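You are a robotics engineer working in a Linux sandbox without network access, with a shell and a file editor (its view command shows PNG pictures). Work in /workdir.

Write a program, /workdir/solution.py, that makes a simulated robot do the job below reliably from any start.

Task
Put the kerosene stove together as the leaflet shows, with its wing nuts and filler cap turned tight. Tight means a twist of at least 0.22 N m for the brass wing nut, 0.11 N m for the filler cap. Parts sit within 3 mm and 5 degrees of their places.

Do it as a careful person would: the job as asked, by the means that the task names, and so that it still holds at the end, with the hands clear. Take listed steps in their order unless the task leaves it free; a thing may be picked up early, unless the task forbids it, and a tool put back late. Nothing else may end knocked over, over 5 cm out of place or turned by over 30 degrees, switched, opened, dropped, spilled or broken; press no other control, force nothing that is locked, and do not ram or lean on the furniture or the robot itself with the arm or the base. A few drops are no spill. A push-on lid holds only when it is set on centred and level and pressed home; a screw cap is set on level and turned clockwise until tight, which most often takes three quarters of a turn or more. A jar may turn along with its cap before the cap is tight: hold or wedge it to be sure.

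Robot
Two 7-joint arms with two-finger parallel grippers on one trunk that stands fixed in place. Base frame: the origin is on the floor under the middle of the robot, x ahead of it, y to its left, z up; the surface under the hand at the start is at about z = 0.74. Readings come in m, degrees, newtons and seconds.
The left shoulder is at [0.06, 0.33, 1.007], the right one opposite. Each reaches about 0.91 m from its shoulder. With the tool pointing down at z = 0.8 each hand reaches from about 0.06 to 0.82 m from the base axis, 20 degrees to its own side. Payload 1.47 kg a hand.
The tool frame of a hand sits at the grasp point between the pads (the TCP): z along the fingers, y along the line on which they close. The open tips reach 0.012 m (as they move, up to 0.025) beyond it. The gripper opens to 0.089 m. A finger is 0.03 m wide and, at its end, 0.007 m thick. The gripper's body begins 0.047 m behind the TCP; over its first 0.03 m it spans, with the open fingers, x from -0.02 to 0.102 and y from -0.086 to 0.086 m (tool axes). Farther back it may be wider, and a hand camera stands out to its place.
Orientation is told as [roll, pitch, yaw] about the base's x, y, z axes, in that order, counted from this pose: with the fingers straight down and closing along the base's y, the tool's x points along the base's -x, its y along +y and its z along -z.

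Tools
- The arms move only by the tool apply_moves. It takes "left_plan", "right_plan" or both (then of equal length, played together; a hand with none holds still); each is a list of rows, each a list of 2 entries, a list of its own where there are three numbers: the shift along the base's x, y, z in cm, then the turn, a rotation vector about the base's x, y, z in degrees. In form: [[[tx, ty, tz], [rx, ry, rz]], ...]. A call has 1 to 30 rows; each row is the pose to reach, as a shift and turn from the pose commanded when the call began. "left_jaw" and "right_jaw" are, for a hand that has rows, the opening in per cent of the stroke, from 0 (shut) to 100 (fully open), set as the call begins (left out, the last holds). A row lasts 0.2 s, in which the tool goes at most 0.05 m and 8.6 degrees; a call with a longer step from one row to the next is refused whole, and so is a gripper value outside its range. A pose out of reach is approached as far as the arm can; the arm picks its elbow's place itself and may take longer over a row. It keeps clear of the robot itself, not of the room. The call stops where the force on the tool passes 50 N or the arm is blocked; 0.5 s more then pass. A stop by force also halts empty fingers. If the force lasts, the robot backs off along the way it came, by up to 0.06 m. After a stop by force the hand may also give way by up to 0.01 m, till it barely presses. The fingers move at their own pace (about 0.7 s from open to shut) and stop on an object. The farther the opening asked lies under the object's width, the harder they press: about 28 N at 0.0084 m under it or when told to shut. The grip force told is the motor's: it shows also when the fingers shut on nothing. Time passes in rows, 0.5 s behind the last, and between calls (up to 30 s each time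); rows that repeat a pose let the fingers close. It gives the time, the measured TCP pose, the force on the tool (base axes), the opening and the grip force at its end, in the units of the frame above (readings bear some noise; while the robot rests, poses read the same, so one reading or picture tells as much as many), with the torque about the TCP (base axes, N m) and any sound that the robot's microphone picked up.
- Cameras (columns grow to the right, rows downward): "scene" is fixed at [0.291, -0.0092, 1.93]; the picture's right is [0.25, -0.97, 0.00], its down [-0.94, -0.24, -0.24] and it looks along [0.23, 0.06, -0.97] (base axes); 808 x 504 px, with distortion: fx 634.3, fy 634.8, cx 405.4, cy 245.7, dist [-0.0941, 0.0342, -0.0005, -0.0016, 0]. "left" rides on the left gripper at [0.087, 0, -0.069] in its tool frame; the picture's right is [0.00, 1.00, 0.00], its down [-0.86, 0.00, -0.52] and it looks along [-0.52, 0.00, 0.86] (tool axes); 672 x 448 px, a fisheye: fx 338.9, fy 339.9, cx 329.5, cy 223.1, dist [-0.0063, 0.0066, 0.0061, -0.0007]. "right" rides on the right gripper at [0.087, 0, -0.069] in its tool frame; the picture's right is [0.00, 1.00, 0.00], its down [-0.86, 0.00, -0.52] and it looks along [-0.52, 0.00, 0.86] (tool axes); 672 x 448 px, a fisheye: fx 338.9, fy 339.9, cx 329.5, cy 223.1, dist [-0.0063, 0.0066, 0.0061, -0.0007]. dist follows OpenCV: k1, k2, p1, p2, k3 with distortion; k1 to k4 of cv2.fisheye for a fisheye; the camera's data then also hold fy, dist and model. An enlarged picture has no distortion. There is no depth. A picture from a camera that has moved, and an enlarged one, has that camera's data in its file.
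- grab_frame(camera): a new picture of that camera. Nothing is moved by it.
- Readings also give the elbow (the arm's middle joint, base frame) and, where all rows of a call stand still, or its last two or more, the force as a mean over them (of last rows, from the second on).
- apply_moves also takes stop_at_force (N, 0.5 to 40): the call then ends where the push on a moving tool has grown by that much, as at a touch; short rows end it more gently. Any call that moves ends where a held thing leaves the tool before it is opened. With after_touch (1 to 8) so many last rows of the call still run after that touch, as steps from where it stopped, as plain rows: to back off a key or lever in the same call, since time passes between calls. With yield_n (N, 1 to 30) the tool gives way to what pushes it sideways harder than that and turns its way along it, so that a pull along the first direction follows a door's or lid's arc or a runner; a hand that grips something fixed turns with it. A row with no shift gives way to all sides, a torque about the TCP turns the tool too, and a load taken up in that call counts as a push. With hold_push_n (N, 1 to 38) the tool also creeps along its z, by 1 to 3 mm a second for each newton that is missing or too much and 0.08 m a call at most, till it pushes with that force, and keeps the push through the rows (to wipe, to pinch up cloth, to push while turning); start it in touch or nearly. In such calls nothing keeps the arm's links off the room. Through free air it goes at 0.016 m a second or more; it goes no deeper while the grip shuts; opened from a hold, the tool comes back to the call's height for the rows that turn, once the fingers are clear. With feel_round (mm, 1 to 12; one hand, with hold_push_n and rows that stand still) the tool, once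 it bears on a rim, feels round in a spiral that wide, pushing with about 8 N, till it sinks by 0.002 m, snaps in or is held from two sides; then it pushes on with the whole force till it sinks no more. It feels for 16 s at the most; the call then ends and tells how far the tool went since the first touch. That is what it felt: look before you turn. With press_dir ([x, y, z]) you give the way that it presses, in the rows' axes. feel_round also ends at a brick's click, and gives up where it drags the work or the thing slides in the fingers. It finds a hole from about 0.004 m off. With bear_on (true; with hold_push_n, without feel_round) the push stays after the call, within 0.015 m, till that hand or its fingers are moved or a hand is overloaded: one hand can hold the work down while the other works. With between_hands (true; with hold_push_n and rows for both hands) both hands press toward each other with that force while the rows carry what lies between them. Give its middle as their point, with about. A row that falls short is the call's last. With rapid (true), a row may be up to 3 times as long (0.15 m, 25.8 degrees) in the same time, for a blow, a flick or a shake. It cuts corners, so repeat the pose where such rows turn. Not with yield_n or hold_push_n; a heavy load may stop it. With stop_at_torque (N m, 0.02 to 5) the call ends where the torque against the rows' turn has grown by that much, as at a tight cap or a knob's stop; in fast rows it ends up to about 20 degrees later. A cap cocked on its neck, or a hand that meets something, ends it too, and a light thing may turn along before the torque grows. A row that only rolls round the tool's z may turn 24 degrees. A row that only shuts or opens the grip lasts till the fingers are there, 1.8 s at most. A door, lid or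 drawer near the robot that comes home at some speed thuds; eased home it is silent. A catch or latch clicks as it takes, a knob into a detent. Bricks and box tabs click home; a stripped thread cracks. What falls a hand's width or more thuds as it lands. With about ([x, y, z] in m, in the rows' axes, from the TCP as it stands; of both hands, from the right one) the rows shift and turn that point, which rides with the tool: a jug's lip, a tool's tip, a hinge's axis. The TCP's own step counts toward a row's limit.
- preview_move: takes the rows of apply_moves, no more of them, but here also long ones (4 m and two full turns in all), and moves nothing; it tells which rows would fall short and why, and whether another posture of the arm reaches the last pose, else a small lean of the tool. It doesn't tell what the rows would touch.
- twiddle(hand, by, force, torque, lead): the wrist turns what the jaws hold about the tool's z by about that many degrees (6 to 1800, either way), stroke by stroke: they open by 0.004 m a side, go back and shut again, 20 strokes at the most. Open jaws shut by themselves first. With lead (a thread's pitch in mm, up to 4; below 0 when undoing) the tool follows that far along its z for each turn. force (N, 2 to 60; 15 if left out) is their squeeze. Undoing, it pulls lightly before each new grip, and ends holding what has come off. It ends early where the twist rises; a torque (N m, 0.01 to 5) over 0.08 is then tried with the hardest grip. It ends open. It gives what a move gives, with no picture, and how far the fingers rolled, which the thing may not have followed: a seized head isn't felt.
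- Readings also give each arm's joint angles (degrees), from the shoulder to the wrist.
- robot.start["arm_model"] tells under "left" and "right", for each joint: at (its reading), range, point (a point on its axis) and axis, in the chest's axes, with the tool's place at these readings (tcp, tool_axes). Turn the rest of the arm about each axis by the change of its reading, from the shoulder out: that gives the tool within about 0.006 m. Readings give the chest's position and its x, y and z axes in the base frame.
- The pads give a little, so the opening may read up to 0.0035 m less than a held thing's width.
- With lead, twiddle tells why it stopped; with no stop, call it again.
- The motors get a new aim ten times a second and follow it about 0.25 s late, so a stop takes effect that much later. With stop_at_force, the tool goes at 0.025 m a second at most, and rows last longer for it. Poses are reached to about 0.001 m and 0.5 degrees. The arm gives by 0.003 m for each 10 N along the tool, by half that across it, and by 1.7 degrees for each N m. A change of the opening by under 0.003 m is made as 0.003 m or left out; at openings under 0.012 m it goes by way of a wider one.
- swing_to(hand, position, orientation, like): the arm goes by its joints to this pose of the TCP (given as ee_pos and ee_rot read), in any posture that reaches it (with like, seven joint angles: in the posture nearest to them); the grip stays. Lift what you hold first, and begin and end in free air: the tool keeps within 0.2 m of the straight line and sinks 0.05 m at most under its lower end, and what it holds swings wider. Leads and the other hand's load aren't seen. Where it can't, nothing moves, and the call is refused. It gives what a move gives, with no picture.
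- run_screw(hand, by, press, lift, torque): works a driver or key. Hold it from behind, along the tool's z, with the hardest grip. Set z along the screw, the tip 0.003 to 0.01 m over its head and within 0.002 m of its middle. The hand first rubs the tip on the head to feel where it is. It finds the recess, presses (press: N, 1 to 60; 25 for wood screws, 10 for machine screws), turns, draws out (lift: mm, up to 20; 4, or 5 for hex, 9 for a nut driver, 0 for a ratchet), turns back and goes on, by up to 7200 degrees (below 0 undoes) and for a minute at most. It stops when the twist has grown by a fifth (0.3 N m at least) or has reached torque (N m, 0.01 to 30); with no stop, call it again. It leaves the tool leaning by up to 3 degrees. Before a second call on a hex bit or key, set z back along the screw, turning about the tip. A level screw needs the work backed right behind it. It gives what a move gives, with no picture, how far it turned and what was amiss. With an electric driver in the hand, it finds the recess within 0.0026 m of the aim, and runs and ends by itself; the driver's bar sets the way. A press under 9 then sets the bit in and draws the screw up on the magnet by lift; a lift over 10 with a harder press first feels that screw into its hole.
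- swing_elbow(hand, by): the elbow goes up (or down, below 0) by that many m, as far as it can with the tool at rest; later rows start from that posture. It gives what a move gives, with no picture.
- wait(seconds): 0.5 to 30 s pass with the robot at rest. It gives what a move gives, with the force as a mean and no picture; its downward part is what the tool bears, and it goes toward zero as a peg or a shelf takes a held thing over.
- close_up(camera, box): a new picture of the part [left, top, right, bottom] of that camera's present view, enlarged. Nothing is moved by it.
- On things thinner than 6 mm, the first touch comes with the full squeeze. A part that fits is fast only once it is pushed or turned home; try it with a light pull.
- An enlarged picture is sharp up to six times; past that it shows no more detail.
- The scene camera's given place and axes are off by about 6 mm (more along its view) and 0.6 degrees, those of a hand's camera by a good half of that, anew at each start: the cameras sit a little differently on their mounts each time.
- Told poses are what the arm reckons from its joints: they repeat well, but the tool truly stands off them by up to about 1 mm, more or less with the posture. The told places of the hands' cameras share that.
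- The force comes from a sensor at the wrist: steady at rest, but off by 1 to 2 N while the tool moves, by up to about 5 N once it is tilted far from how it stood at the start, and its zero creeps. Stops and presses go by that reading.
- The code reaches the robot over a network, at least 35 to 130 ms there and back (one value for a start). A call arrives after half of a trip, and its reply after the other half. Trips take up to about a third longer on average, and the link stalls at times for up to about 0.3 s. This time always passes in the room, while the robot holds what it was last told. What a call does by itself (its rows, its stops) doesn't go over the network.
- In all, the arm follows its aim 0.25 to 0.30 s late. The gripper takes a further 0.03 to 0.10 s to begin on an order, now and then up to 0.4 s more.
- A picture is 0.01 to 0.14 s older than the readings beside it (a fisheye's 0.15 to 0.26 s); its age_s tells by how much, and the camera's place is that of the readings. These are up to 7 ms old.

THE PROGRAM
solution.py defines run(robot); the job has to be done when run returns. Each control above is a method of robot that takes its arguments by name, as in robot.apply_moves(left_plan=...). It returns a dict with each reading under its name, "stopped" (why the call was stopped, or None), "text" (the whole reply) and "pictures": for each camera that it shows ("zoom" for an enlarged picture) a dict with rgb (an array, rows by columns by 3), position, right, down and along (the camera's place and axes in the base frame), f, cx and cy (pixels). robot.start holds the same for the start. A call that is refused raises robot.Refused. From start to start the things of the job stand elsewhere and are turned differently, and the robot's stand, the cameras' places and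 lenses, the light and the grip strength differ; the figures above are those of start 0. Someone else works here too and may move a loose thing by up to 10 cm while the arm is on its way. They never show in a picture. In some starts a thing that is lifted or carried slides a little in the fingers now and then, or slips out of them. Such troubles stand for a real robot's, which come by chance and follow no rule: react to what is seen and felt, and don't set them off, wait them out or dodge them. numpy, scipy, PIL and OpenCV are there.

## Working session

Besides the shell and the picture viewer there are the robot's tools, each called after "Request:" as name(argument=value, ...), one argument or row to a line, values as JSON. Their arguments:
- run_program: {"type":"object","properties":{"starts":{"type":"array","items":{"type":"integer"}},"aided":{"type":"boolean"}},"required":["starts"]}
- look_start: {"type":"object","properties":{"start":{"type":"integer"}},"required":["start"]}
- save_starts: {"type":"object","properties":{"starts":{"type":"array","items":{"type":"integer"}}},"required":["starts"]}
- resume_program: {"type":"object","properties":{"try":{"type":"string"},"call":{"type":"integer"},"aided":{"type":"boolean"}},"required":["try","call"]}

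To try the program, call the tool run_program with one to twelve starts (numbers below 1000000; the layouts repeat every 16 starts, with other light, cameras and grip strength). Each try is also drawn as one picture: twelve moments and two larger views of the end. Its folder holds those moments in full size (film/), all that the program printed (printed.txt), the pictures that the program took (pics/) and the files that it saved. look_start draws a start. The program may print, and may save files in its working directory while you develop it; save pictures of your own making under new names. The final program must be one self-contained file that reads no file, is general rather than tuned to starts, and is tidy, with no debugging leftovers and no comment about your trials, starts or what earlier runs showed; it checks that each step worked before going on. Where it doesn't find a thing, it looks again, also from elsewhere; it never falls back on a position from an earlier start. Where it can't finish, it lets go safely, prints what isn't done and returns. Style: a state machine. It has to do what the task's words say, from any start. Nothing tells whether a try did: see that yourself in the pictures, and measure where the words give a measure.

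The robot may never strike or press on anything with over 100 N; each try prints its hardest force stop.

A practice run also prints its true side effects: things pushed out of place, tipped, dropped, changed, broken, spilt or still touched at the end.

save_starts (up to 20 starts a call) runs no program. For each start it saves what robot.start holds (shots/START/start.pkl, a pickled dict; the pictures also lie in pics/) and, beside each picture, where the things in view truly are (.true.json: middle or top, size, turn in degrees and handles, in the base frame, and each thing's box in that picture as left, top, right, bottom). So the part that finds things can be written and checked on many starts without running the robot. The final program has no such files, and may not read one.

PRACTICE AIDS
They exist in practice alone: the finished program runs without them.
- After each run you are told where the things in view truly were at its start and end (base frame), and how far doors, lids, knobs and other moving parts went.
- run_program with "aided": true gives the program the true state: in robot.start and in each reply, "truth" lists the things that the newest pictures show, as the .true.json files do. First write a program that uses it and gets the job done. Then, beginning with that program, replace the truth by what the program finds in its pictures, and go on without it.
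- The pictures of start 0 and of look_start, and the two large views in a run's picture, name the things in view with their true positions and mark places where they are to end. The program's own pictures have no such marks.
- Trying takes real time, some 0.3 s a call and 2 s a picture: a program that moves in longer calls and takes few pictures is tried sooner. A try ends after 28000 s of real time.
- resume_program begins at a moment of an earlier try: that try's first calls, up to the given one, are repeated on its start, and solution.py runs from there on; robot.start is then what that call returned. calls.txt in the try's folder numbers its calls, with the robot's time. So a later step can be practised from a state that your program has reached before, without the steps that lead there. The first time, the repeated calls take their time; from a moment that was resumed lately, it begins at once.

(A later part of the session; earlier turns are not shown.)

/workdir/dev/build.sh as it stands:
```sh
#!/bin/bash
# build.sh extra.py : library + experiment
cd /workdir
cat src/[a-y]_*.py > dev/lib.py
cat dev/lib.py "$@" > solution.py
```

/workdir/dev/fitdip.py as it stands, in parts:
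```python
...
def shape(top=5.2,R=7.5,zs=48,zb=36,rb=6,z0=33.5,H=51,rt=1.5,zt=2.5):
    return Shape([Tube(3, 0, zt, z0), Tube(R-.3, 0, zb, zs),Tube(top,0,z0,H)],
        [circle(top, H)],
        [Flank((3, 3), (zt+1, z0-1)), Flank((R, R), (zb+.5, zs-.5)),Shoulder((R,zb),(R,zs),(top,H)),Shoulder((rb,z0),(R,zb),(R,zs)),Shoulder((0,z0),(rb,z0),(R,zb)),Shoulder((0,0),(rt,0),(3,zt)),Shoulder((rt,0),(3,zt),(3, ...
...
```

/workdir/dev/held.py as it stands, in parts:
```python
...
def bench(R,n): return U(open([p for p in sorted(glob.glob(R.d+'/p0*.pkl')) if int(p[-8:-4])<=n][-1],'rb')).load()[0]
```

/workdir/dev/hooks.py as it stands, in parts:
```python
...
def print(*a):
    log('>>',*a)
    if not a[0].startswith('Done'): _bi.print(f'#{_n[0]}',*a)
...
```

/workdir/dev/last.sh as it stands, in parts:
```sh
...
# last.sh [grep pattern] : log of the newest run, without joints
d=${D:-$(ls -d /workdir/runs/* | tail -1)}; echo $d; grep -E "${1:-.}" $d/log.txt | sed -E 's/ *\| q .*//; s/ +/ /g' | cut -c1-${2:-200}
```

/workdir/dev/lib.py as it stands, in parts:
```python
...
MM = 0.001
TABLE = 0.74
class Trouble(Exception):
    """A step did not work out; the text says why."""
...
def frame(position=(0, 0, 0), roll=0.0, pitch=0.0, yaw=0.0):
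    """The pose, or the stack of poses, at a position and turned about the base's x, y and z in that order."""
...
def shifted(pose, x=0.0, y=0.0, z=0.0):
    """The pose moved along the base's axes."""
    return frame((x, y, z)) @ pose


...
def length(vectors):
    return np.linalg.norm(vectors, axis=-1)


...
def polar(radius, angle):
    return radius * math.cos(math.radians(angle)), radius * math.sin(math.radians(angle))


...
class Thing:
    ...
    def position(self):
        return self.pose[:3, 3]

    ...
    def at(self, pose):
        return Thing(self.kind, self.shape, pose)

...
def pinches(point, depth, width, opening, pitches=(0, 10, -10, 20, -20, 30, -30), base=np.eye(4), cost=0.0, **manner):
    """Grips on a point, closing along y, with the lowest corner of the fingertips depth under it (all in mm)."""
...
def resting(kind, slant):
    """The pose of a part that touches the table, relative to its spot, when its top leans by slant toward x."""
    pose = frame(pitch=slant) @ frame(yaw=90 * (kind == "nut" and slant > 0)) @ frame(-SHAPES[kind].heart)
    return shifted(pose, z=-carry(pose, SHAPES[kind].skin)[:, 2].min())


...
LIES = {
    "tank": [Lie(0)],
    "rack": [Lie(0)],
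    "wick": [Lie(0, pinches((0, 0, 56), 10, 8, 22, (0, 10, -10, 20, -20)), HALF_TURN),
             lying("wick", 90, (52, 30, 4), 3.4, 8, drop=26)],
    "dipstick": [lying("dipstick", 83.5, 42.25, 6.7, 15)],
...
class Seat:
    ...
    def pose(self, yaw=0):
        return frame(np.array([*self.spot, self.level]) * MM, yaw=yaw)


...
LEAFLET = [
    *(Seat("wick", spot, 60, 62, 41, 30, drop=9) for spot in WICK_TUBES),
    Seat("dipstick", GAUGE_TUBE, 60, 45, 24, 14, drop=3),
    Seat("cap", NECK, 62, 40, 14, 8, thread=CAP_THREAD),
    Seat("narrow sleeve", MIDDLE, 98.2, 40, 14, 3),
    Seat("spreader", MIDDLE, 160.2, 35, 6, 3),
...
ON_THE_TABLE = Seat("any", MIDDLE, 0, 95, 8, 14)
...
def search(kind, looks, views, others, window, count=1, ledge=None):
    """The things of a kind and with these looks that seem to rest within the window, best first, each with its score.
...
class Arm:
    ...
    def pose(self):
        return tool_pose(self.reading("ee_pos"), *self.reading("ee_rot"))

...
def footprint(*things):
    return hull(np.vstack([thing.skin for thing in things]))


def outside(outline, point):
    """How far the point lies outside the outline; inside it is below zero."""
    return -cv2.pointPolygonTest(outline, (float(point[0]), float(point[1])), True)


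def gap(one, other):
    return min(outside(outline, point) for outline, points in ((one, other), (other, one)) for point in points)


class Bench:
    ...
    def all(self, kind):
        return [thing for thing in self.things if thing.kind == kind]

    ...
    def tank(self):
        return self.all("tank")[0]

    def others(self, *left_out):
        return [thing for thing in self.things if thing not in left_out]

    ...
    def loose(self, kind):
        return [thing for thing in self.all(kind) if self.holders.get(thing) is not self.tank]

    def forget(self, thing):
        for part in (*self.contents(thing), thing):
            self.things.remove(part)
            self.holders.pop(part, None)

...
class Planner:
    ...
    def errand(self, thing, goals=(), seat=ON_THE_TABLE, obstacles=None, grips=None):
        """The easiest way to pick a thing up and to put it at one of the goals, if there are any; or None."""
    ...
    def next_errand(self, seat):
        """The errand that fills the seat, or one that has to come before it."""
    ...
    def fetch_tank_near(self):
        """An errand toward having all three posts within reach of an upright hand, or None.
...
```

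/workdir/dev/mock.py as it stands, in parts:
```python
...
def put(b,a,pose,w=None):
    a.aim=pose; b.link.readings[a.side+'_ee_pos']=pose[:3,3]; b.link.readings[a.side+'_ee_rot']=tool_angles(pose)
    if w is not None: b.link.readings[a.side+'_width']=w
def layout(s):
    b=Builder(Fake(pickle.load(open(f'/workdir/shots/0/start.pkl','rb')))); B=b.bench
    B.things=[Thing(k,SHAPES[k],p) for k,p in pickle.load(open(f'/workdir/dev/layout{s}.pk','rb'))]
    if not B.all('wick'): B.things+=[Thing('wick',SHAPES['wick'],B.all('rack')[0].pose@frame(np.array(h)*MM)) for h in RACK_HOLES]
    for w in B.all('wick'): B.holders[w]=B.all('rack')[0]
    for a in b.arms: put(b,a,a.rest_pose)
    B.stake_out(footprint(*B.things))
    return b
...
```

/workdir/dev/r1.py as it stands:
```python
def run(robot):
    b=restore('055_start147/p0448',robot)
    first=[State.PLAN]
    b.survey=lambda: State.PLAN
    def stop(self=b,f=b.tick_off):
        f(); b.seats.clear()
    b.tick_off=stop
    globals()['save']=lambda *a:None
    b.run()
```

```bash
cd /workdir; cat runs/056_start147/log.txt | sed -E 's/ *\| q .*//; s/ +/ /g' | cut -c1-150 | head -50
```

```text
== plan plate real 955
 errand plate left RELAY [700.2,495.7,756.2 | -7.1,2.8,-58.2] 1.8 0,0,-80 -> -8,0,-80 cpu 1
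== fetch plate real 957
#449 t915 l24 jaw=20.2 P671.4,498.5,864.5 R0.1,0.0,-79.5 F0.4,0.0,0.1 T0.02,0.06,0.00 w18.0/0
 fit review plate M(0.06,30) d4.2,-1.9,0.0 r0.0,-0.0,-0.7 s0.0
 search review plate 0 [(0.53, '[864.9,470.5,740.0 | -0.0,0.0,-57.3]')]
>> The plate stands elsewhere now.
 fit review rack M(0.77,205) d0.8,0.8,-0.0 r-0.0,-0.0,-0.4 s-0.4
 fit review nut M(0.70,62) d-0.5,-1.4,-0.0 r-0.0,0.0,-9.1 s-0.1
== plan plate real 963
 errand plate left RELAY [704.3,473.3,756.1 | -7.1,2.9,-57.5] 3.8 -0,0,-80 -> -8,0,-80 cpu 1
== fetch plate real 965
#451 t918 l4 jaw=20.2 P748.1,448.7,863.6 R0.0,0.0,-79.6 F0.5,0.0,0.2 T0.02,0.08,0.00 w18.0/0
 fit review plate M(0.68,328) d0.2,0.1,-0.0 r-0.0,0.0,-0.0 s-0.4
 fit review rack M(0.69,180) d2.3,0.6,-0.1 r0.0,-0.0,-0.4 s-0.6
 fit review nut M(0.59,16) d3.2,-1.3,0.0 r0.0,0.0,2.9 s0.1
 find_near fetch plate M(0.76,377) d1.5,0.3,0.0 r-0.0,-0.0,0.0 s0.3
== pick plate real 969
#454 t919 l1 force=4 P749.0,449.6,864.3 R0.0,0.0,-79.6 F0.4,0.0,0.3 T0.01,0.07,0.00 w18.0/0
#455 t924 l20 force=4 P749.1,449.2,769.1 R0.1,0.0,-79.6 F0.4,-0.3,0.6 T0.02,0.05,0.01 w18.0/0
#456 t925 l1 jaw=0 P749.3,449.8,769.5 R0.3,0.0,-79.5 F0.0,1.3,1.2 T-0.04,-0.06,0.05 w3.3/19
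== slide plate real 975
#457 t932 l30 force=25 P649.9,452.5,814.5 R-10.8,0.2,-79.4 F0.4,0.0,-0.4 T0.00,-0.03,-0.01 w2.9/18
#458 t936 l13 force=25 P592.8,452.9,804.2 R-8.1,0.2,-79.5 F0.7,0.2,-0.7 T0.01,-0.04,0.07 w2.9/18
#459 t936 l1 jaw=20.2 P592.7,452.9,804.3 R-8.1,0.2,-79.5 F0.2,0.1,0.0 T-0.01,0.05,0.01 w18.0/0
#460 t938 l6 P592.8,453.5,898.9 R-8.1,0.2,-79.5 F0.2,0.0,0.1 T0.01,0.03,0.00 w18.0/0
 find_near slide plate M(0.69,343) d-3.3,-0.8,-0.0 r-0.0,0.0,-0.7 s-0.2
== plan plate real 995
 errand plate left seat 2.8 -25,0,-80 -> -17,0,128 cpu 1
== fetch plate real 996
#462 t941 l4 jaw=89.9 P618.0,453.3,878.1 R-24.8,0.2,-79.6 F0.4,0.1,0.1 T0.01,0.04,-0.01 w79.6/0
 fit review plate M(0.75,236) d-0.5,-1.9,-0.0 r-0.0,-0.0,-0.3 s-0.3
 fit review rack M(0.72,146) d0.2,-0.8,-0.0 r0.0,0.0,-0.5 s-0.4
 fit review nut M(0.00,0) d0.0,0.0,0.0 r0.0,0.0,0.0 s0.0
 find_near fetch plate M(0.81,314) d1.6,-0.8,0.1 r-0.0,0.0,-0.0 s0.6
== pick plate real 1000
#465 t942 l1 force=4 P620.0,453.0,879.3 R-24.7,0.2,-79.6 F0.3,0.2,0.1 T-0.02,0.04,0.00 w79.6/0
#466 t947 l20 force=4 P620.1,452.7,784.1 R-24.7,0.2,-79.6 F0.3,0.1,0.1 T-0.01,0.05,0.00 w79.6/0
#467 t948 l1 jaw=0 P619.9,453.0,784.0 R-24.8,0.3,-79.6 F0.0,0.1,0.2 T0.00,-0.22,0.02 w58.3/21
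#468 t950 l7 P619.7,452.7,878.2 R-25.2,0.2,-79.6 F0.4,0.1,-2.3 T-0.04,0.26,0.01 w58.3/21
== aim plate real 1009
#469 t957 l30 P662.9,242.5,1026.7 R-18.0,0.3,148.4 F0.3,0.1,-2.5 T0.18,-0.06,0.01 w58.3/21
#470 t959 l6 P668.6,206.9,992.1 R-17.1,0.3,128.0 F0.7,-0.5,-2.2 T0.21,-0.08,0.03 w58.3/22
 fit look_at_stove tank M(0.82,191) d1.6,0.5,-0.0 r-0.0,-0.0,0.2 s-0.3
#472 t960 l2 P669.0,206.9,988.3 R-17.1,-0.1,128.0 F0.3,0.0,-2.6 T0.16,-0.13,0.01 w58.3/21
 find_held look_at_load plate M(0.91,160) d0.1,-0.4,-0.5 r-0.2,-0.5,0.5 s0.2
 find_exactly look_at_guide tank M(0.84,31) d0.5,0.2,-0.0 r-0.0,-0.0,0.0 s-0.0
== insert plate real 1023
#474 t961 l4 force=4 P668.7,207.8,972.4 R-17.3,0.7,128.5 F0.3,0.1,-2.5 T0.14,-0.14,0.01 w58.3/20
#475 t963 l7 force=4 P668.7,207.8,961.0 R-17.3,0.7,128.5 F0.8,-0.1,-2.4 T0.17,-0.05,0.03 w58.3/20
```

```bash
cd /workdir; (cat dev/r1.py; echo "RIM_GRIPS[:]=[g for g in RIM_GRIPS if g.cost>=6]") > dev/r2.py; dev/build.sh dev/hooks.py dev/r2.py
```

```text
(no output)
```

Request:
resume_program(
  try="055_start147",
  call=448,
)

```text
start 147: the program ran to its end; ended at 972 s after 32 calls; force stops 0; side effects: none; picture: runs/057_start147/film.png
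truly, at the start (base frame, m): stove tank middle [0.725, 0.15, 0.845], turned -90.0 degrees; stove wick middle [0.571, 0.518, 0.778], turned -80.0 degrees; stove wick middle [0.577, 0.487, 0.778], turned -80.0 degrees; stove wick middle [0.582, 0.455, 0.778], turned -80.0 degrees; stove wick middle [0.588, 0.424, 0.778], turned -80.0 degrees; stove wick middle [0.594, 0.393, 0.778], turned -80.0 degrees; stove wick middle [0.6, 0.361, 0.778], turned -80.0 degrees; fuel dipstick middle [0.707, 0.34, 0.746], turned -172.0 degrees; narrow flame sleeve middle [0.627, -0.341, 0.774], turned 107.0 degrees; flame spreader middle [0.779, -0.343, 0.754], turned 126.0 degrees; wide flame sleeve middle [0.614, -0.222, 0.779], turned 15.0 degrees; stove chimney middle [0.607, -0.066, 0.782], turned -82.0 degrees; stove top plate middle [0.787, 0.519, 0.746], turned -178.0 degrees; pan ring middle [0.814, -0.116, 0.76], turned -94.0 degrees; brass wing nut middle [0.84, 0.329, 0.749], turned -114.0 degrees; brass wing nut middle [0.558, 0.276, 0.749], turned -144.0 degrees
truly, at the end (base frame, m): stove tank middle [0.601, 0.154, 0.845], turned -92.0 degrees; stove wick middle [0.6, 0.12, 0.83], turned -86.0 degrees; stove wick middle [0.603, 0.188, 0.83], turned -95.0 degrees; fuel dipstick middle [0.645, 0.071, 0.825], turned 163.0 degrees; narrow flame sleeve middle [0.601, 0.154, 0.872], turned -120.0 degrees; flame spreader middle [0.601, 0.154, 0.912], turned 139.0 degrees; wide flame sleeve middle [0.601, 0.154, 0.877], turned 113.0 degrees; stove chimney middle [0.601, 0.154, 0.88], turned -129.0 degrees; stove top plate middle [0.603, 0.155, 0.936], turned 28.0 degrees; pan ring middle [0.814, -0.116, 0.76], turned -94.0 degrees; brass wing nut middle [0.84,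 0.329, 0.749], turned -114.0 degrees; brass wing nut middle [0.714, -0.191, 0.749], turned -150.0 degrees; brass wing nut middle [0.702, -0.055, 0.749], turned 180.0 degrees; filler cap middle [0.508, 0.157, 0.811], turned 17.0 degrees
#450 The plate stands elsewhere now.
#480 The stove is put together.
```

```bash
cd /workdir; cat runs/057_start147/log.txt | sed -E 's/ *\| q .*//; s/ +/ /g' | cut -c1-150 | sed -n 10,45p
```

```text
== plan plate real 9
 errand plate left RELAY [704.3,473.3,756.1 | -7.2,2.8,-58.3] 7.7 12,0,-80 -> 4,0,-80 cpu 1
== fetch plate real 10
#451 t919 l4 jaw=20.2 P742.4,449.4,862.9 R12.1,0.0,-79.7 F0.3,0.0,0.3 T0.02,0.07,0.00 w18.0/0
 fit review plate M(0.66,316) d1.3,0.8,-0.0 r0.0,0.0,0.7 s-0.4
 fit review rack M(0.65,149) d1.9,2.2,-0.0 r0.0,-0.0,-0.2 s-0.3
 fit review nut M(0.00,0) d0.0,0.0,0.0 r0.0,0.0,0.0 s0.0
 find_near fetch plate M(0.74,375) d2.2,0.0,0.0 r-0.1,0.0,0.8 s0.0
== pick plate real 15
#454 t920 l1 force=4 P745.1,447.5,863.4 R12.1,-0.1,-78.8 F0.2,0.0,0.3 T0.00,0.05,0.00 w18.0/0
#455 t925 l20 force=4 P745.7,446.3,768.2 R12.1,-0.1,-78.9 F0.3,-0.1,0.2 T0.02,0.04,0.02 w18.0/0
#456 t926 l1 jaw=0 P745.7,447.4,768.4 R12.2,0.0,-78.8 F0.4,0.8,0.4 T0.05,0.00,0.04 w2.0/17
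== slide plate real 22
#457 t933 l30 force=25 P646.0,450.7,813.0 R1.4,0.1,-79.4 F1.0,0.3,-1.1 T-0.04,0.10,0.02 w2.0/18
#458 t936 l13 force=25 P587.6,452.1,803.3 R4.0,0.2,-79.5 F0.1,-0.1,-0.7 T0.00,0.06,0.00 w2.0/18
#459 t938 l1 jaw=20.2 P588.6,452.1,803.5 R4.0,0.2,-79.5 F0.3,0.1,0.1 T-0.01,0.04,-0.01 w18.0/0
#460 t939 l6 P587.9,452.4,898.1 R4.0,0.2,-79.5 F0.2,0.0,0.2 T0.02,0.03,0.01 w18.0/0
 find_near slide plate M(0.70,349) d-1.9,-1.1,0.0 r-0.0,-0.0,-0.4 s0.1
== plan plate real 41
 errand plate left seat 2.8 -25,0,-80 -> -17,0,128 cpu 1
== fetch plate real 42
#462 t942 l5 jaw=89.9 P619.6,454.2,877.7 R-24.6,0.0,-79.7 F0.4,0.0,0.1 T0.01,0.05,-0.01 w79.6/0
 fit review plate M(0.67,200) d-0.1,-0.1,0.0 r-0.0,0.0,-0.2 s0.5
 fit review rack M(0.78,160) d0.7,0.9,-0.0 r0.0,-0.0,-0.2 s-0.2
 fit review nut M(0.00,0) d0.0,0.0,0.0 r0.0,0.0,0.0 s0.0
 find_near fetch plate M(0.81,314) d0.2,-0.1,0.0 r-0.0,0.0,-0.1 s0.4
== pick plate real 47
#465 t944 l1 force=4 P619.7,454.2,878.1 R-24.5,0.0,-79.7 F0.2,-0.2,0.1 T0.04,0.02,-0.02 w79.6/0
#466 t948 l20 force=4 P619.2,454.4,782.9 R-24.6,0.0,-79.7 F0.3,0.0,0.3 T0.00,0.02,0.01 w79.6/0
#467 t950 l1 jaw=0 P618.9,454.5,783.1 R-24.6,0.1,-79.6 F0.5,0.1,0.2 T0.02,0.07,-0.01 w58.3/21
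#468 t952 l7 P618.5,454.5,878.0 R-25.0,0.1,-79.6 F0.4,0.0,-2.5 T-0.04,0.28,-0.01 w58.3/21
== aim plate real 55
#469 t958 l30 P663.5,243.2,1025.7 R-18.1,0.1,148.4 F0.5,0.2,-2.1 T0.16,-0.03,0.00 w58.3/21
#470 t960 l6 P668.8,207.6,990.2 R-16.9,-0.1,128.1 F0.4,-0.2,-2.2 T0.17,-0.10,0.02 w58.3/20
 fit look_at_stove tank M(0.81,189) d1.2,0.5,-0.0 r-0.0,0.0,0.4 s-0.2
#472 t961 l2 P668.9,208.0,986.8 R-16.9,-0.1,128.1 F0.4,-0.3,-2.6 T0.18,-0.12,0.03 w58.3/21
```

```bash
cd /workdir; cat dev/mock.py | head -80; grep -h -B1 "stands elsewhere" runs/0[2-5]*/log.txt | grep "search review" | sed -E 's/ +/ /g' | python3 -c "
import sys,re,math
seen=set()
for l in sys.stdin:
    m=re.search(r'search review ([a-z ]+) [\d.]+ \[\(([\d.]+), .\[([-\d.]+),([-\d.]+)',l)
    if m:
        x,y=float(m[3]),float(m[4]); k=(m[1],round(x/20),round(y/20))
        if k in seen: continue
        seen.add(k); print(m[1],round(x),round(y),'sh',round(min(math.hypot(x-60,y-330),math.hypot(x-60,y+330))),'base',round(math.hypot(x,y)),end=' | ')
"
```

```text
# offline planning bench: ideal arms
import sys, pickle, json, time, os
sys.path.insert(0,'/workdir/dev')
from lib import *
np.set_printoptions(precision=3,suppress=True,linewidth=170)
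class Fake:
    class Refused(Exception): pass
    def __init__(s,start): s.start=start
def put(b,a,pose,w=None):
    a.aim=pose; b.link.readings[a.side+'_ee_pos']=pose[:3,3]; b.link.readings[a.side+'_ee_rot']=tool_angles(pose)
    if w is not None: b.link.readings[a.side+'_width']=w
def layout(s):
    b=Builder(Fake(pickle.load(open(f'/workdir/shots/0/start.pkl','rb')))); B=b.bench
    B.things=[Thing(k,SHAPES[k],p) for k,p in pickle.load(open(f'/workdir/dev/layout{s}.pk','rb'))]
    if not B.all('wick'): B.things+=[Thing('wick',SHAPES['wick'],B.all('rack')[0].pose@frame(np.array(h)*MM)) for h in RACK_HOLES]
    for w in B.all('wick'): B.holders[w]=B.all('rack')[0]
    for a in b.arms: put(b,a,a.rest_pose)
    B.stake_out(footprint(*B.things))
    return b
def route(B,a,goal,w): return B.route(a,np.array([a.aim,goal]),w,B.obstacles(a),a.load)
def play(b,name):
    B=b.bench; out=[]; cpu=0; n=0
    while b.seats and n<40:
        seat=b.seats[0]; t0=time.time(); n+=1
        try: e=b.planner.fetch_tank_near() or b.planner.next_errand(seat)
        except Trouble as t:
            out.append(f'FAIL {t}'); b.seats.pop(0)
            if 'tank' in str(t): break
            [B.forget(x) for x in B.loose(seat.kind)[:1]]; continue
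        a,th=e.arm,e.thing; t1=time.time()-t0
        for o in b.arms:
            if o is not a: put(b,o,o.rest_pose)
        h=shifted(th.pose@e.grip.pose,z=e.grip.lift); r1=route(B,a,h,e.grip.opening); put(b,a,h,e.grip.width)
        a.load=Load(th,inverse(e.grip.pose),e.grip); h2=shifted(e.goal@e.grip.pose,z=e.seat.hover*MM); r2=route(B,a,h2,e.grip.width) if not e.grip.draws else 1; a.load=None
        put(b,a,h2,e.grip.release); d=length(e.goal[:2,3]-th.position[:2]); B.put(th,e.goal); B.holders.pop(th,None)
        tilt=180-lean(h)
        o=f"{th.kind[:4]}:{a.side[0]}{e.effort:.1f}"+(f"/{tilt:.0f}°" if tilt>2 else '')+(f">{180-lean(h2):.0f}°" if abs(180-lean(h2)-tilt)>2 else '')+('' if r1 is not None and r2 is not None else ' NOROUTE')+(f' cpu{t1:.0f}' if t1>3 else '')
        if e.seat is ON_THE_TABLE: o=f'[{o} by {d*1000:.0f}]'
        else:
            B.holders[th]=B.tank; b.seats.pop(0)
            if seat.thread:
                try: a,hi,lo=b.planner.turning_room(th,th.position+(0,0,(seat.thread.slack+seat.thread.tips+2)*MM+0.024),seat.thread); o+=f'({a.side[0]}{hi-lo:.0f})'
                except Trouble as t: o+=' FAIL turn'
        out.append(o)
    print(name,' '.join(out),flush=True)
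if __name__=='__main__':
    for s in map(int,sys.argv[1:]): play(layout(s),s)
narrow sleeve 520 -117 sh 507 base 533 | spreader 734 -441 sh 683 base 856 | cap 368 58 sh 410 base 372 | plate 644 448 sh 595 base 784 | dipstick 275 415 sh 231 base 498 | chimney 671 -68 sh 665 base 675 | chimney 309 -240 sh 265 base 391 | narrow sleeve 507 -357 sh 447 base 620 | nut 431 -7 sh 492 base 431 | nut 486 101 sh 484 base 496 | nut 325 -137 sh 328 base 352 | nut 731 628 sh 734 base 964 | rack 443 316 sh 383 base 544 | cap 329 38 sh 397 base 331 | dipstick 273 410 sh 227 base 492 | dipstick 290 399 sh 240 base 493 | pan ring 825 -191 sh 778 base 847 | nut 449 -41 sh 484 base 451 | nut 629 311 sh 569 base 701 | nut 403 70 sh 430 base 409 | chimney 710 -67 sh 701 base 713 | chimney 401 -143 sh 389 base 426 | cap 571 28 sh 593 base 571 | nut 494 -451 sh 451 base 669 | plate 865 472 sh 818 base 986 | plate 853 470 sh 805 base 974 | nut 835 346 sh 775 base 904 | 
```

```bash
cd /workdir; cat > dev/moved.py <<'E'
# offline: each thing is moved by 6-10 cm just before it is picked; can the planner go on?
from mock import *
import copy
def step(b,seat):
    B=b.bench; e=b.planner.fetch_tank_near() or b.planner.next_errand(seat); return e
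def apply(b,e):
    B=b.bench; th=e.thing; B.put(th,e.goal); B.holders.pop(th,None)
    if e.seat is not ON_THE_TABLE: B.holders[th]=B.tank; b.seats.pop(0); return True
def snapshot(b): return [t.pose.copy() for t in b.bench.things],dict(b.bench.holders),list(b.seats),b.planner.rack_home
def back(b,s):
    for t,p in zip(b.bench.things,s[0]): t.pose=p.copy()
    b.bench.holders=dict(s[1]); b.seats=list(s[2]); b.planner.rack_home=s[3]
for s in map(int,sys.argv[1:]):
    rng=np.random.default_rng(s); b=layout(s); B=b.bench; tried=set(); n=0; bad=[]
    while b.seats:
        try: e=step(b,b.seats[0])
        except Trouble as t:
            k=b.seats.pop(0).kind; [B.forget(x) for x in B.loose(k)[:1]]; continue
        th=e.thing
        if th not in tried and th.kind not in('wick','tank'):
            tried.add(th); snap=snapshot(b); k=0
            for _ in range(60):
                if k>=(6 if th.kind=='plate' else 3): break
                d=polar(rng.uniform(0.07,0.1),rng.uniform(0,360)); m=th.at(shifted(th.pose,*d))
                if outside(B.outline,m.position)>0.05-th.shape.radius*0.7 or min(gap(footprint(m),footprint(o)) for o in B.others(th,*B.holders))<0.012: continue
                k+=1; n+=1; th.pose=m.pose; trail=[]
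                try:
                    for i in range(9):
                        x=step(b,b.seats[0]); trail.append(x.thing.kind[:4])
                        if apply(b,x): break
                    else: raise Trouble('endless')
                except Trouble as t: bad.append(f'{th.kind} to {m.position[:2].round(3)} sh{min(length(a.shoulder[:2]-m.position[:2]) for a in b.arms):.2f} {trail} {t}')
                back(b,snap)
        apply(b,e)
    print(s,n,'tries;',*bad,sep='\n   ' if bad else ' ',flush=True)
E
cd dev; (OMP_NUM_THREADS=1 python3 moved.py 64 65 66 67 68 69 70 71 > /tmp/m1.txt 2>&1 &  OMP_NUM_THREADS=1 python3 moved.py 72 73 74 75 76 77 78 79 > /tmp/m2.txt 2>&1; wait); cat /tmp/m1.txt /tmp/m2.txt | tr -s '\n ' ' ' | fold -w 4000
```

```text
Still running in the background as job /tmp/bash_jobs.1000/7dc7e525bf68 (pid 14039).
```

```bash
cat /tmp/m1.txt /tmp/m2.txt | cut -c1-170
```

```text
64 36 tries;
65
   36
   tries;
   dipstick to [0.188 0.408] sh0.15 [] no hand can bring the dipstick to its place
   dipstick to [0.178 0.361] sh0.12 [] no hand can bring the dipstick to its place
   dipstick to [0.171 0.425] sh0.15 [] no hand can bring the dipstick to its place
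66 36 tries;
67 36 tries;
68 36 tries;
69 39 tries;
70
   33
   tries;
   nut to [0.452 0.124] sh0.44 [] no hand can bring the nut to its place
   nut to [0.442 0.124] sh0.43 [] no hand can bring the nut to its place
71 36 tries;
72
   36
   tries;
   nut to [ 0.884 -0.28 ] sh0.83 [] no hand can bring the nut to its place
73 36 tries;
74 36 tries;
75
   39
   tries;
   dipstick to [0.537 0.324] sh0.48 [] no hand can bring the dipstick to its place
76
   36
   tries;
   nut to [0.397 0.268] sh0.34 [] no hand can bring the nut to its place
77 36 tries;
78
   36
   tries;
   nut to [0.483 0.252] sh0.43 [] no hand can bring the nut to its place
   nut to [0.486 0.306] sh0.43 [] no hand can bring the nut to its place
79 36 tries;
```

```bash
cd /workdir; cat > dev/near.py <<'E'
# offline: a small part close beside the tank (plate on or off); is there a grip?
from mock import *
import lib
b=layout(76); B=b.bench; tank=B.tank
print(tank.position)
keep={k:B.all(k)[0] for k in ('nut','dipstick','cap','plate','spreader','pan ring','chimney')}
keep['plate'].pose=tank.pose@LEAFLET[-5].pose(); keep['chimney'].pose=tank.pose@LEAFLET[-6].pose()
def trial(kind,on):
    th=keep[kind]; B.things=[tank,th]+[keep[k] for k in on]; B.holders={keep[k]:tank for k in on}; out=[]
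    for g in (8,15,25,40,55):
        rng=np.random.default_rng(g); ok=0
        for i in range(16):
            a=90+i*180/15; th.pose=frame((*(tank.position[:2]+polar(0.114+g*MM+th.shape.radius,a)),TABLE),yaw=rng.uniform(0,360))@resting(kind,LIES[kind][0].slant)
            th.pose=shifted(th.pose,*polar(g*MM-gap(footprint(th),footprint(tank)),a))
            ok+=bool(b.planner.errand(th))
        out.append(f'{g}mm:{ok}/16')
    print(kind,on,*out,flush=True)
trial('nut',['plate','chimney']); trial('dipstick',[]); trial('cap',[]); trial('spreader',[]); trial('pan ring',['plate'])
LIES['nut'][0].grips+=pinches((0,0,5),3,14.5,26,(45,-45))+pinches((0,0,13),8,34,44,(45,-45),frame(yaw=90),1.5)
trial('nut',['plate','chimney'])
E
cd dev; python3 near.py
```

```text
[0.545 0.227 0.74 ]
nut ['plate', 'chimney'] 8mm:0/16 15mm:2/16 25mm:9/16 40mm:13/16 55mm:16/16
dipstick [] 8mm:7/16 15mm:13/16 25mm:16/16 40mm:14/16 55mm:16/16
cap [] 8mm:16/16 15mm:16/16 25mm:16/16 40mm:16/16 55mm:16/16
spreader [] 8mm:16/16 15mm:16/16 25mm:16/16 40mm:16/16 55mm:16/16
pan ring ['plate'] 8mm:16/16 15mm:16/16 25mm:16/16 40mm:16/16 55mm:16/16
nut ['plate', 'chimney'] 8mm:0/16 15mm:2/16 25mm:9/16 40mm:13/16 55mm:16/16
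```

```bash
cd /workdir; grep -H "search_stove" runs/*/log.txt | sed -E 's/ +/ /g; s#runs/##; s#/log.txt:##' | awk '{print $1,$3,$5,$6,$7}' | awk '{c[$1]++; if(c[$1]<=2) print}' | head -30; sed -n 1,40p src/a_geometry.py; dev/build.sh; awk 'length>120' solution.py; python3 /tmp/unused.py; grep -n "open(\|pickle\|imwrite\|truth" solution.py
```

```text
031_start34 review M(0.80,932) d10.3,0.8,-0.4 r-0.1,0.2,0.0
031_start34 look_at_stove M(0.72,843) d20.9,-0.1,-0.0 r-0.0,0.1,0.0
031_start35 review M(0.88,1039) d8.7,-0.1,0.2 r0.0,-0.0,0.2
031_start46 review M(0.84,989) d-1.0,-7.1,-0.2 r0.1,0.1,-0.2
031_start46 review M(0.87,995) d10.7,-4.1,0.2 r-0.0,-0.0,0.0
036_start51 look_at_stove M(0.93,1084) d31.6,-1.8,0.4 r-0.1,0.1,2.9
036_start59 look_at_stove M(0.72,872) d31.8,-12.3,0.1 r-0.0,-0.1,-0.5
039_start59 slide M(0.85,748) d6.3,-1.5,0.1 r-0.0,-0.1,-3.5
042_start71 look_at_stove M(0.92,1103) d4.5,-2.6,0.2 r0.1,0.1,-3.6
042_start75 slide M(0.89,751) d10.0,2.0,0.0 r0.1,0.0,-3.6
042_start75 slide M(0.88,725) d10.0,-2.2,0.0 r-0.0,0.0,2.8
046_start98 look_at_stove M(0.15,175) d-31.3,-22.5,1.1 r-0.2,0.1,-8.7
050_start115 look_at_stove M(0.75,943) d4.4,8.6,0.2 r-0.0,-0.1,-0.8
050_start119 review M(0.13,115) d-158.8,187.9,-0.2 r0.1,-0.0,-21.6
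054_start147 review M(0.86,762) d9.2,6.1,0.8 r0.0,0.0,6.9
054_start147 review M(0.87,787) d6.6,4.0,0.8 r0.0,0.0,5.6
055_start139 slide M(0.73,937) d6.2,-2.5,0.4 r-0.0,-0.0,-4.6
055_start139 slide M(0.70,894) d8.7,-0.4,0.0 r-0.0,-0.0,3.3
055_start147 slide M(0.75,958) d9.0,-3.7,0.4 r0.0,-0.1,2.0
055_start147 slide M(0.72,923) d9.5,-0.3,-0.0 r0.0,0.0,-3.6
"""Puts the kerosene stove together with a two-armed robot.

The hand cameras find every part by its colour and then fit its edges to a model of it. A small planner
chooses hand, grip and path. A state machine works through the leaflet and checks each step before the next.
Lengths are in metres (in the shape tables in millimetres), angles in degrees, poses are 4 x 4 matrices.
"""
import copy
import functools
import itertools
import math
from dataclasses import dataclass, replace
from enum import Enum

import cv2
import numpy as np
from scipy.spatial.transform import Rotation

MM = 0.001
TABLE = 0.74


class Trouble(Exception):
    """A step did not work out; the text says why."""


class NoWay(Trouble):
    """A hand can't get to where it is to go, and hasn't moved."""


# ---------------------------------------------------------------------------------------------- geometry

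def frame(position=(0, 0, 0), roll=0.0, pitch=0.0, yaw=0.0):
    """The pose, or the stack of poses, at a position and turned about the base's x, y and z in that order."""
    angles = np.stack(np.broadcast_arrays(roll, pitch, yaw), -1)
    shape = np.broadcast_shapes(angles.shape, np.shape(position))[:-1]
    pose = np.zeros(shape + (4, 4))
    turns = Rotation.from_euler("xyz", angles.reshape(-1, 3), degrees=True).as_matrix()
    pose[..., :3, :3] = turns.reshape(angles.shape + (3,))
    pose[..., :3, 3] = position
    pose[..., 3, 3] = 1
def __init__; def __init__; def __init__; def __init__; def __init__; def __init__; def __init__; def __init__; def __init__; def __init__; def __init__; def survey; def seek; def plan; def fetch; def pick; def slide; def insert; def check; def tighten; def recover; def finish; 
default clearance load; 
```

```bash
cd /workdir; cp -r src bak/src_058; md5sum solution.py; df -h /workdir | tail -1
```

```text
f111c486e7785e6c0f685ccaa7266482  solution.py
/dev/vda        252G   11G   71G  13% /
```

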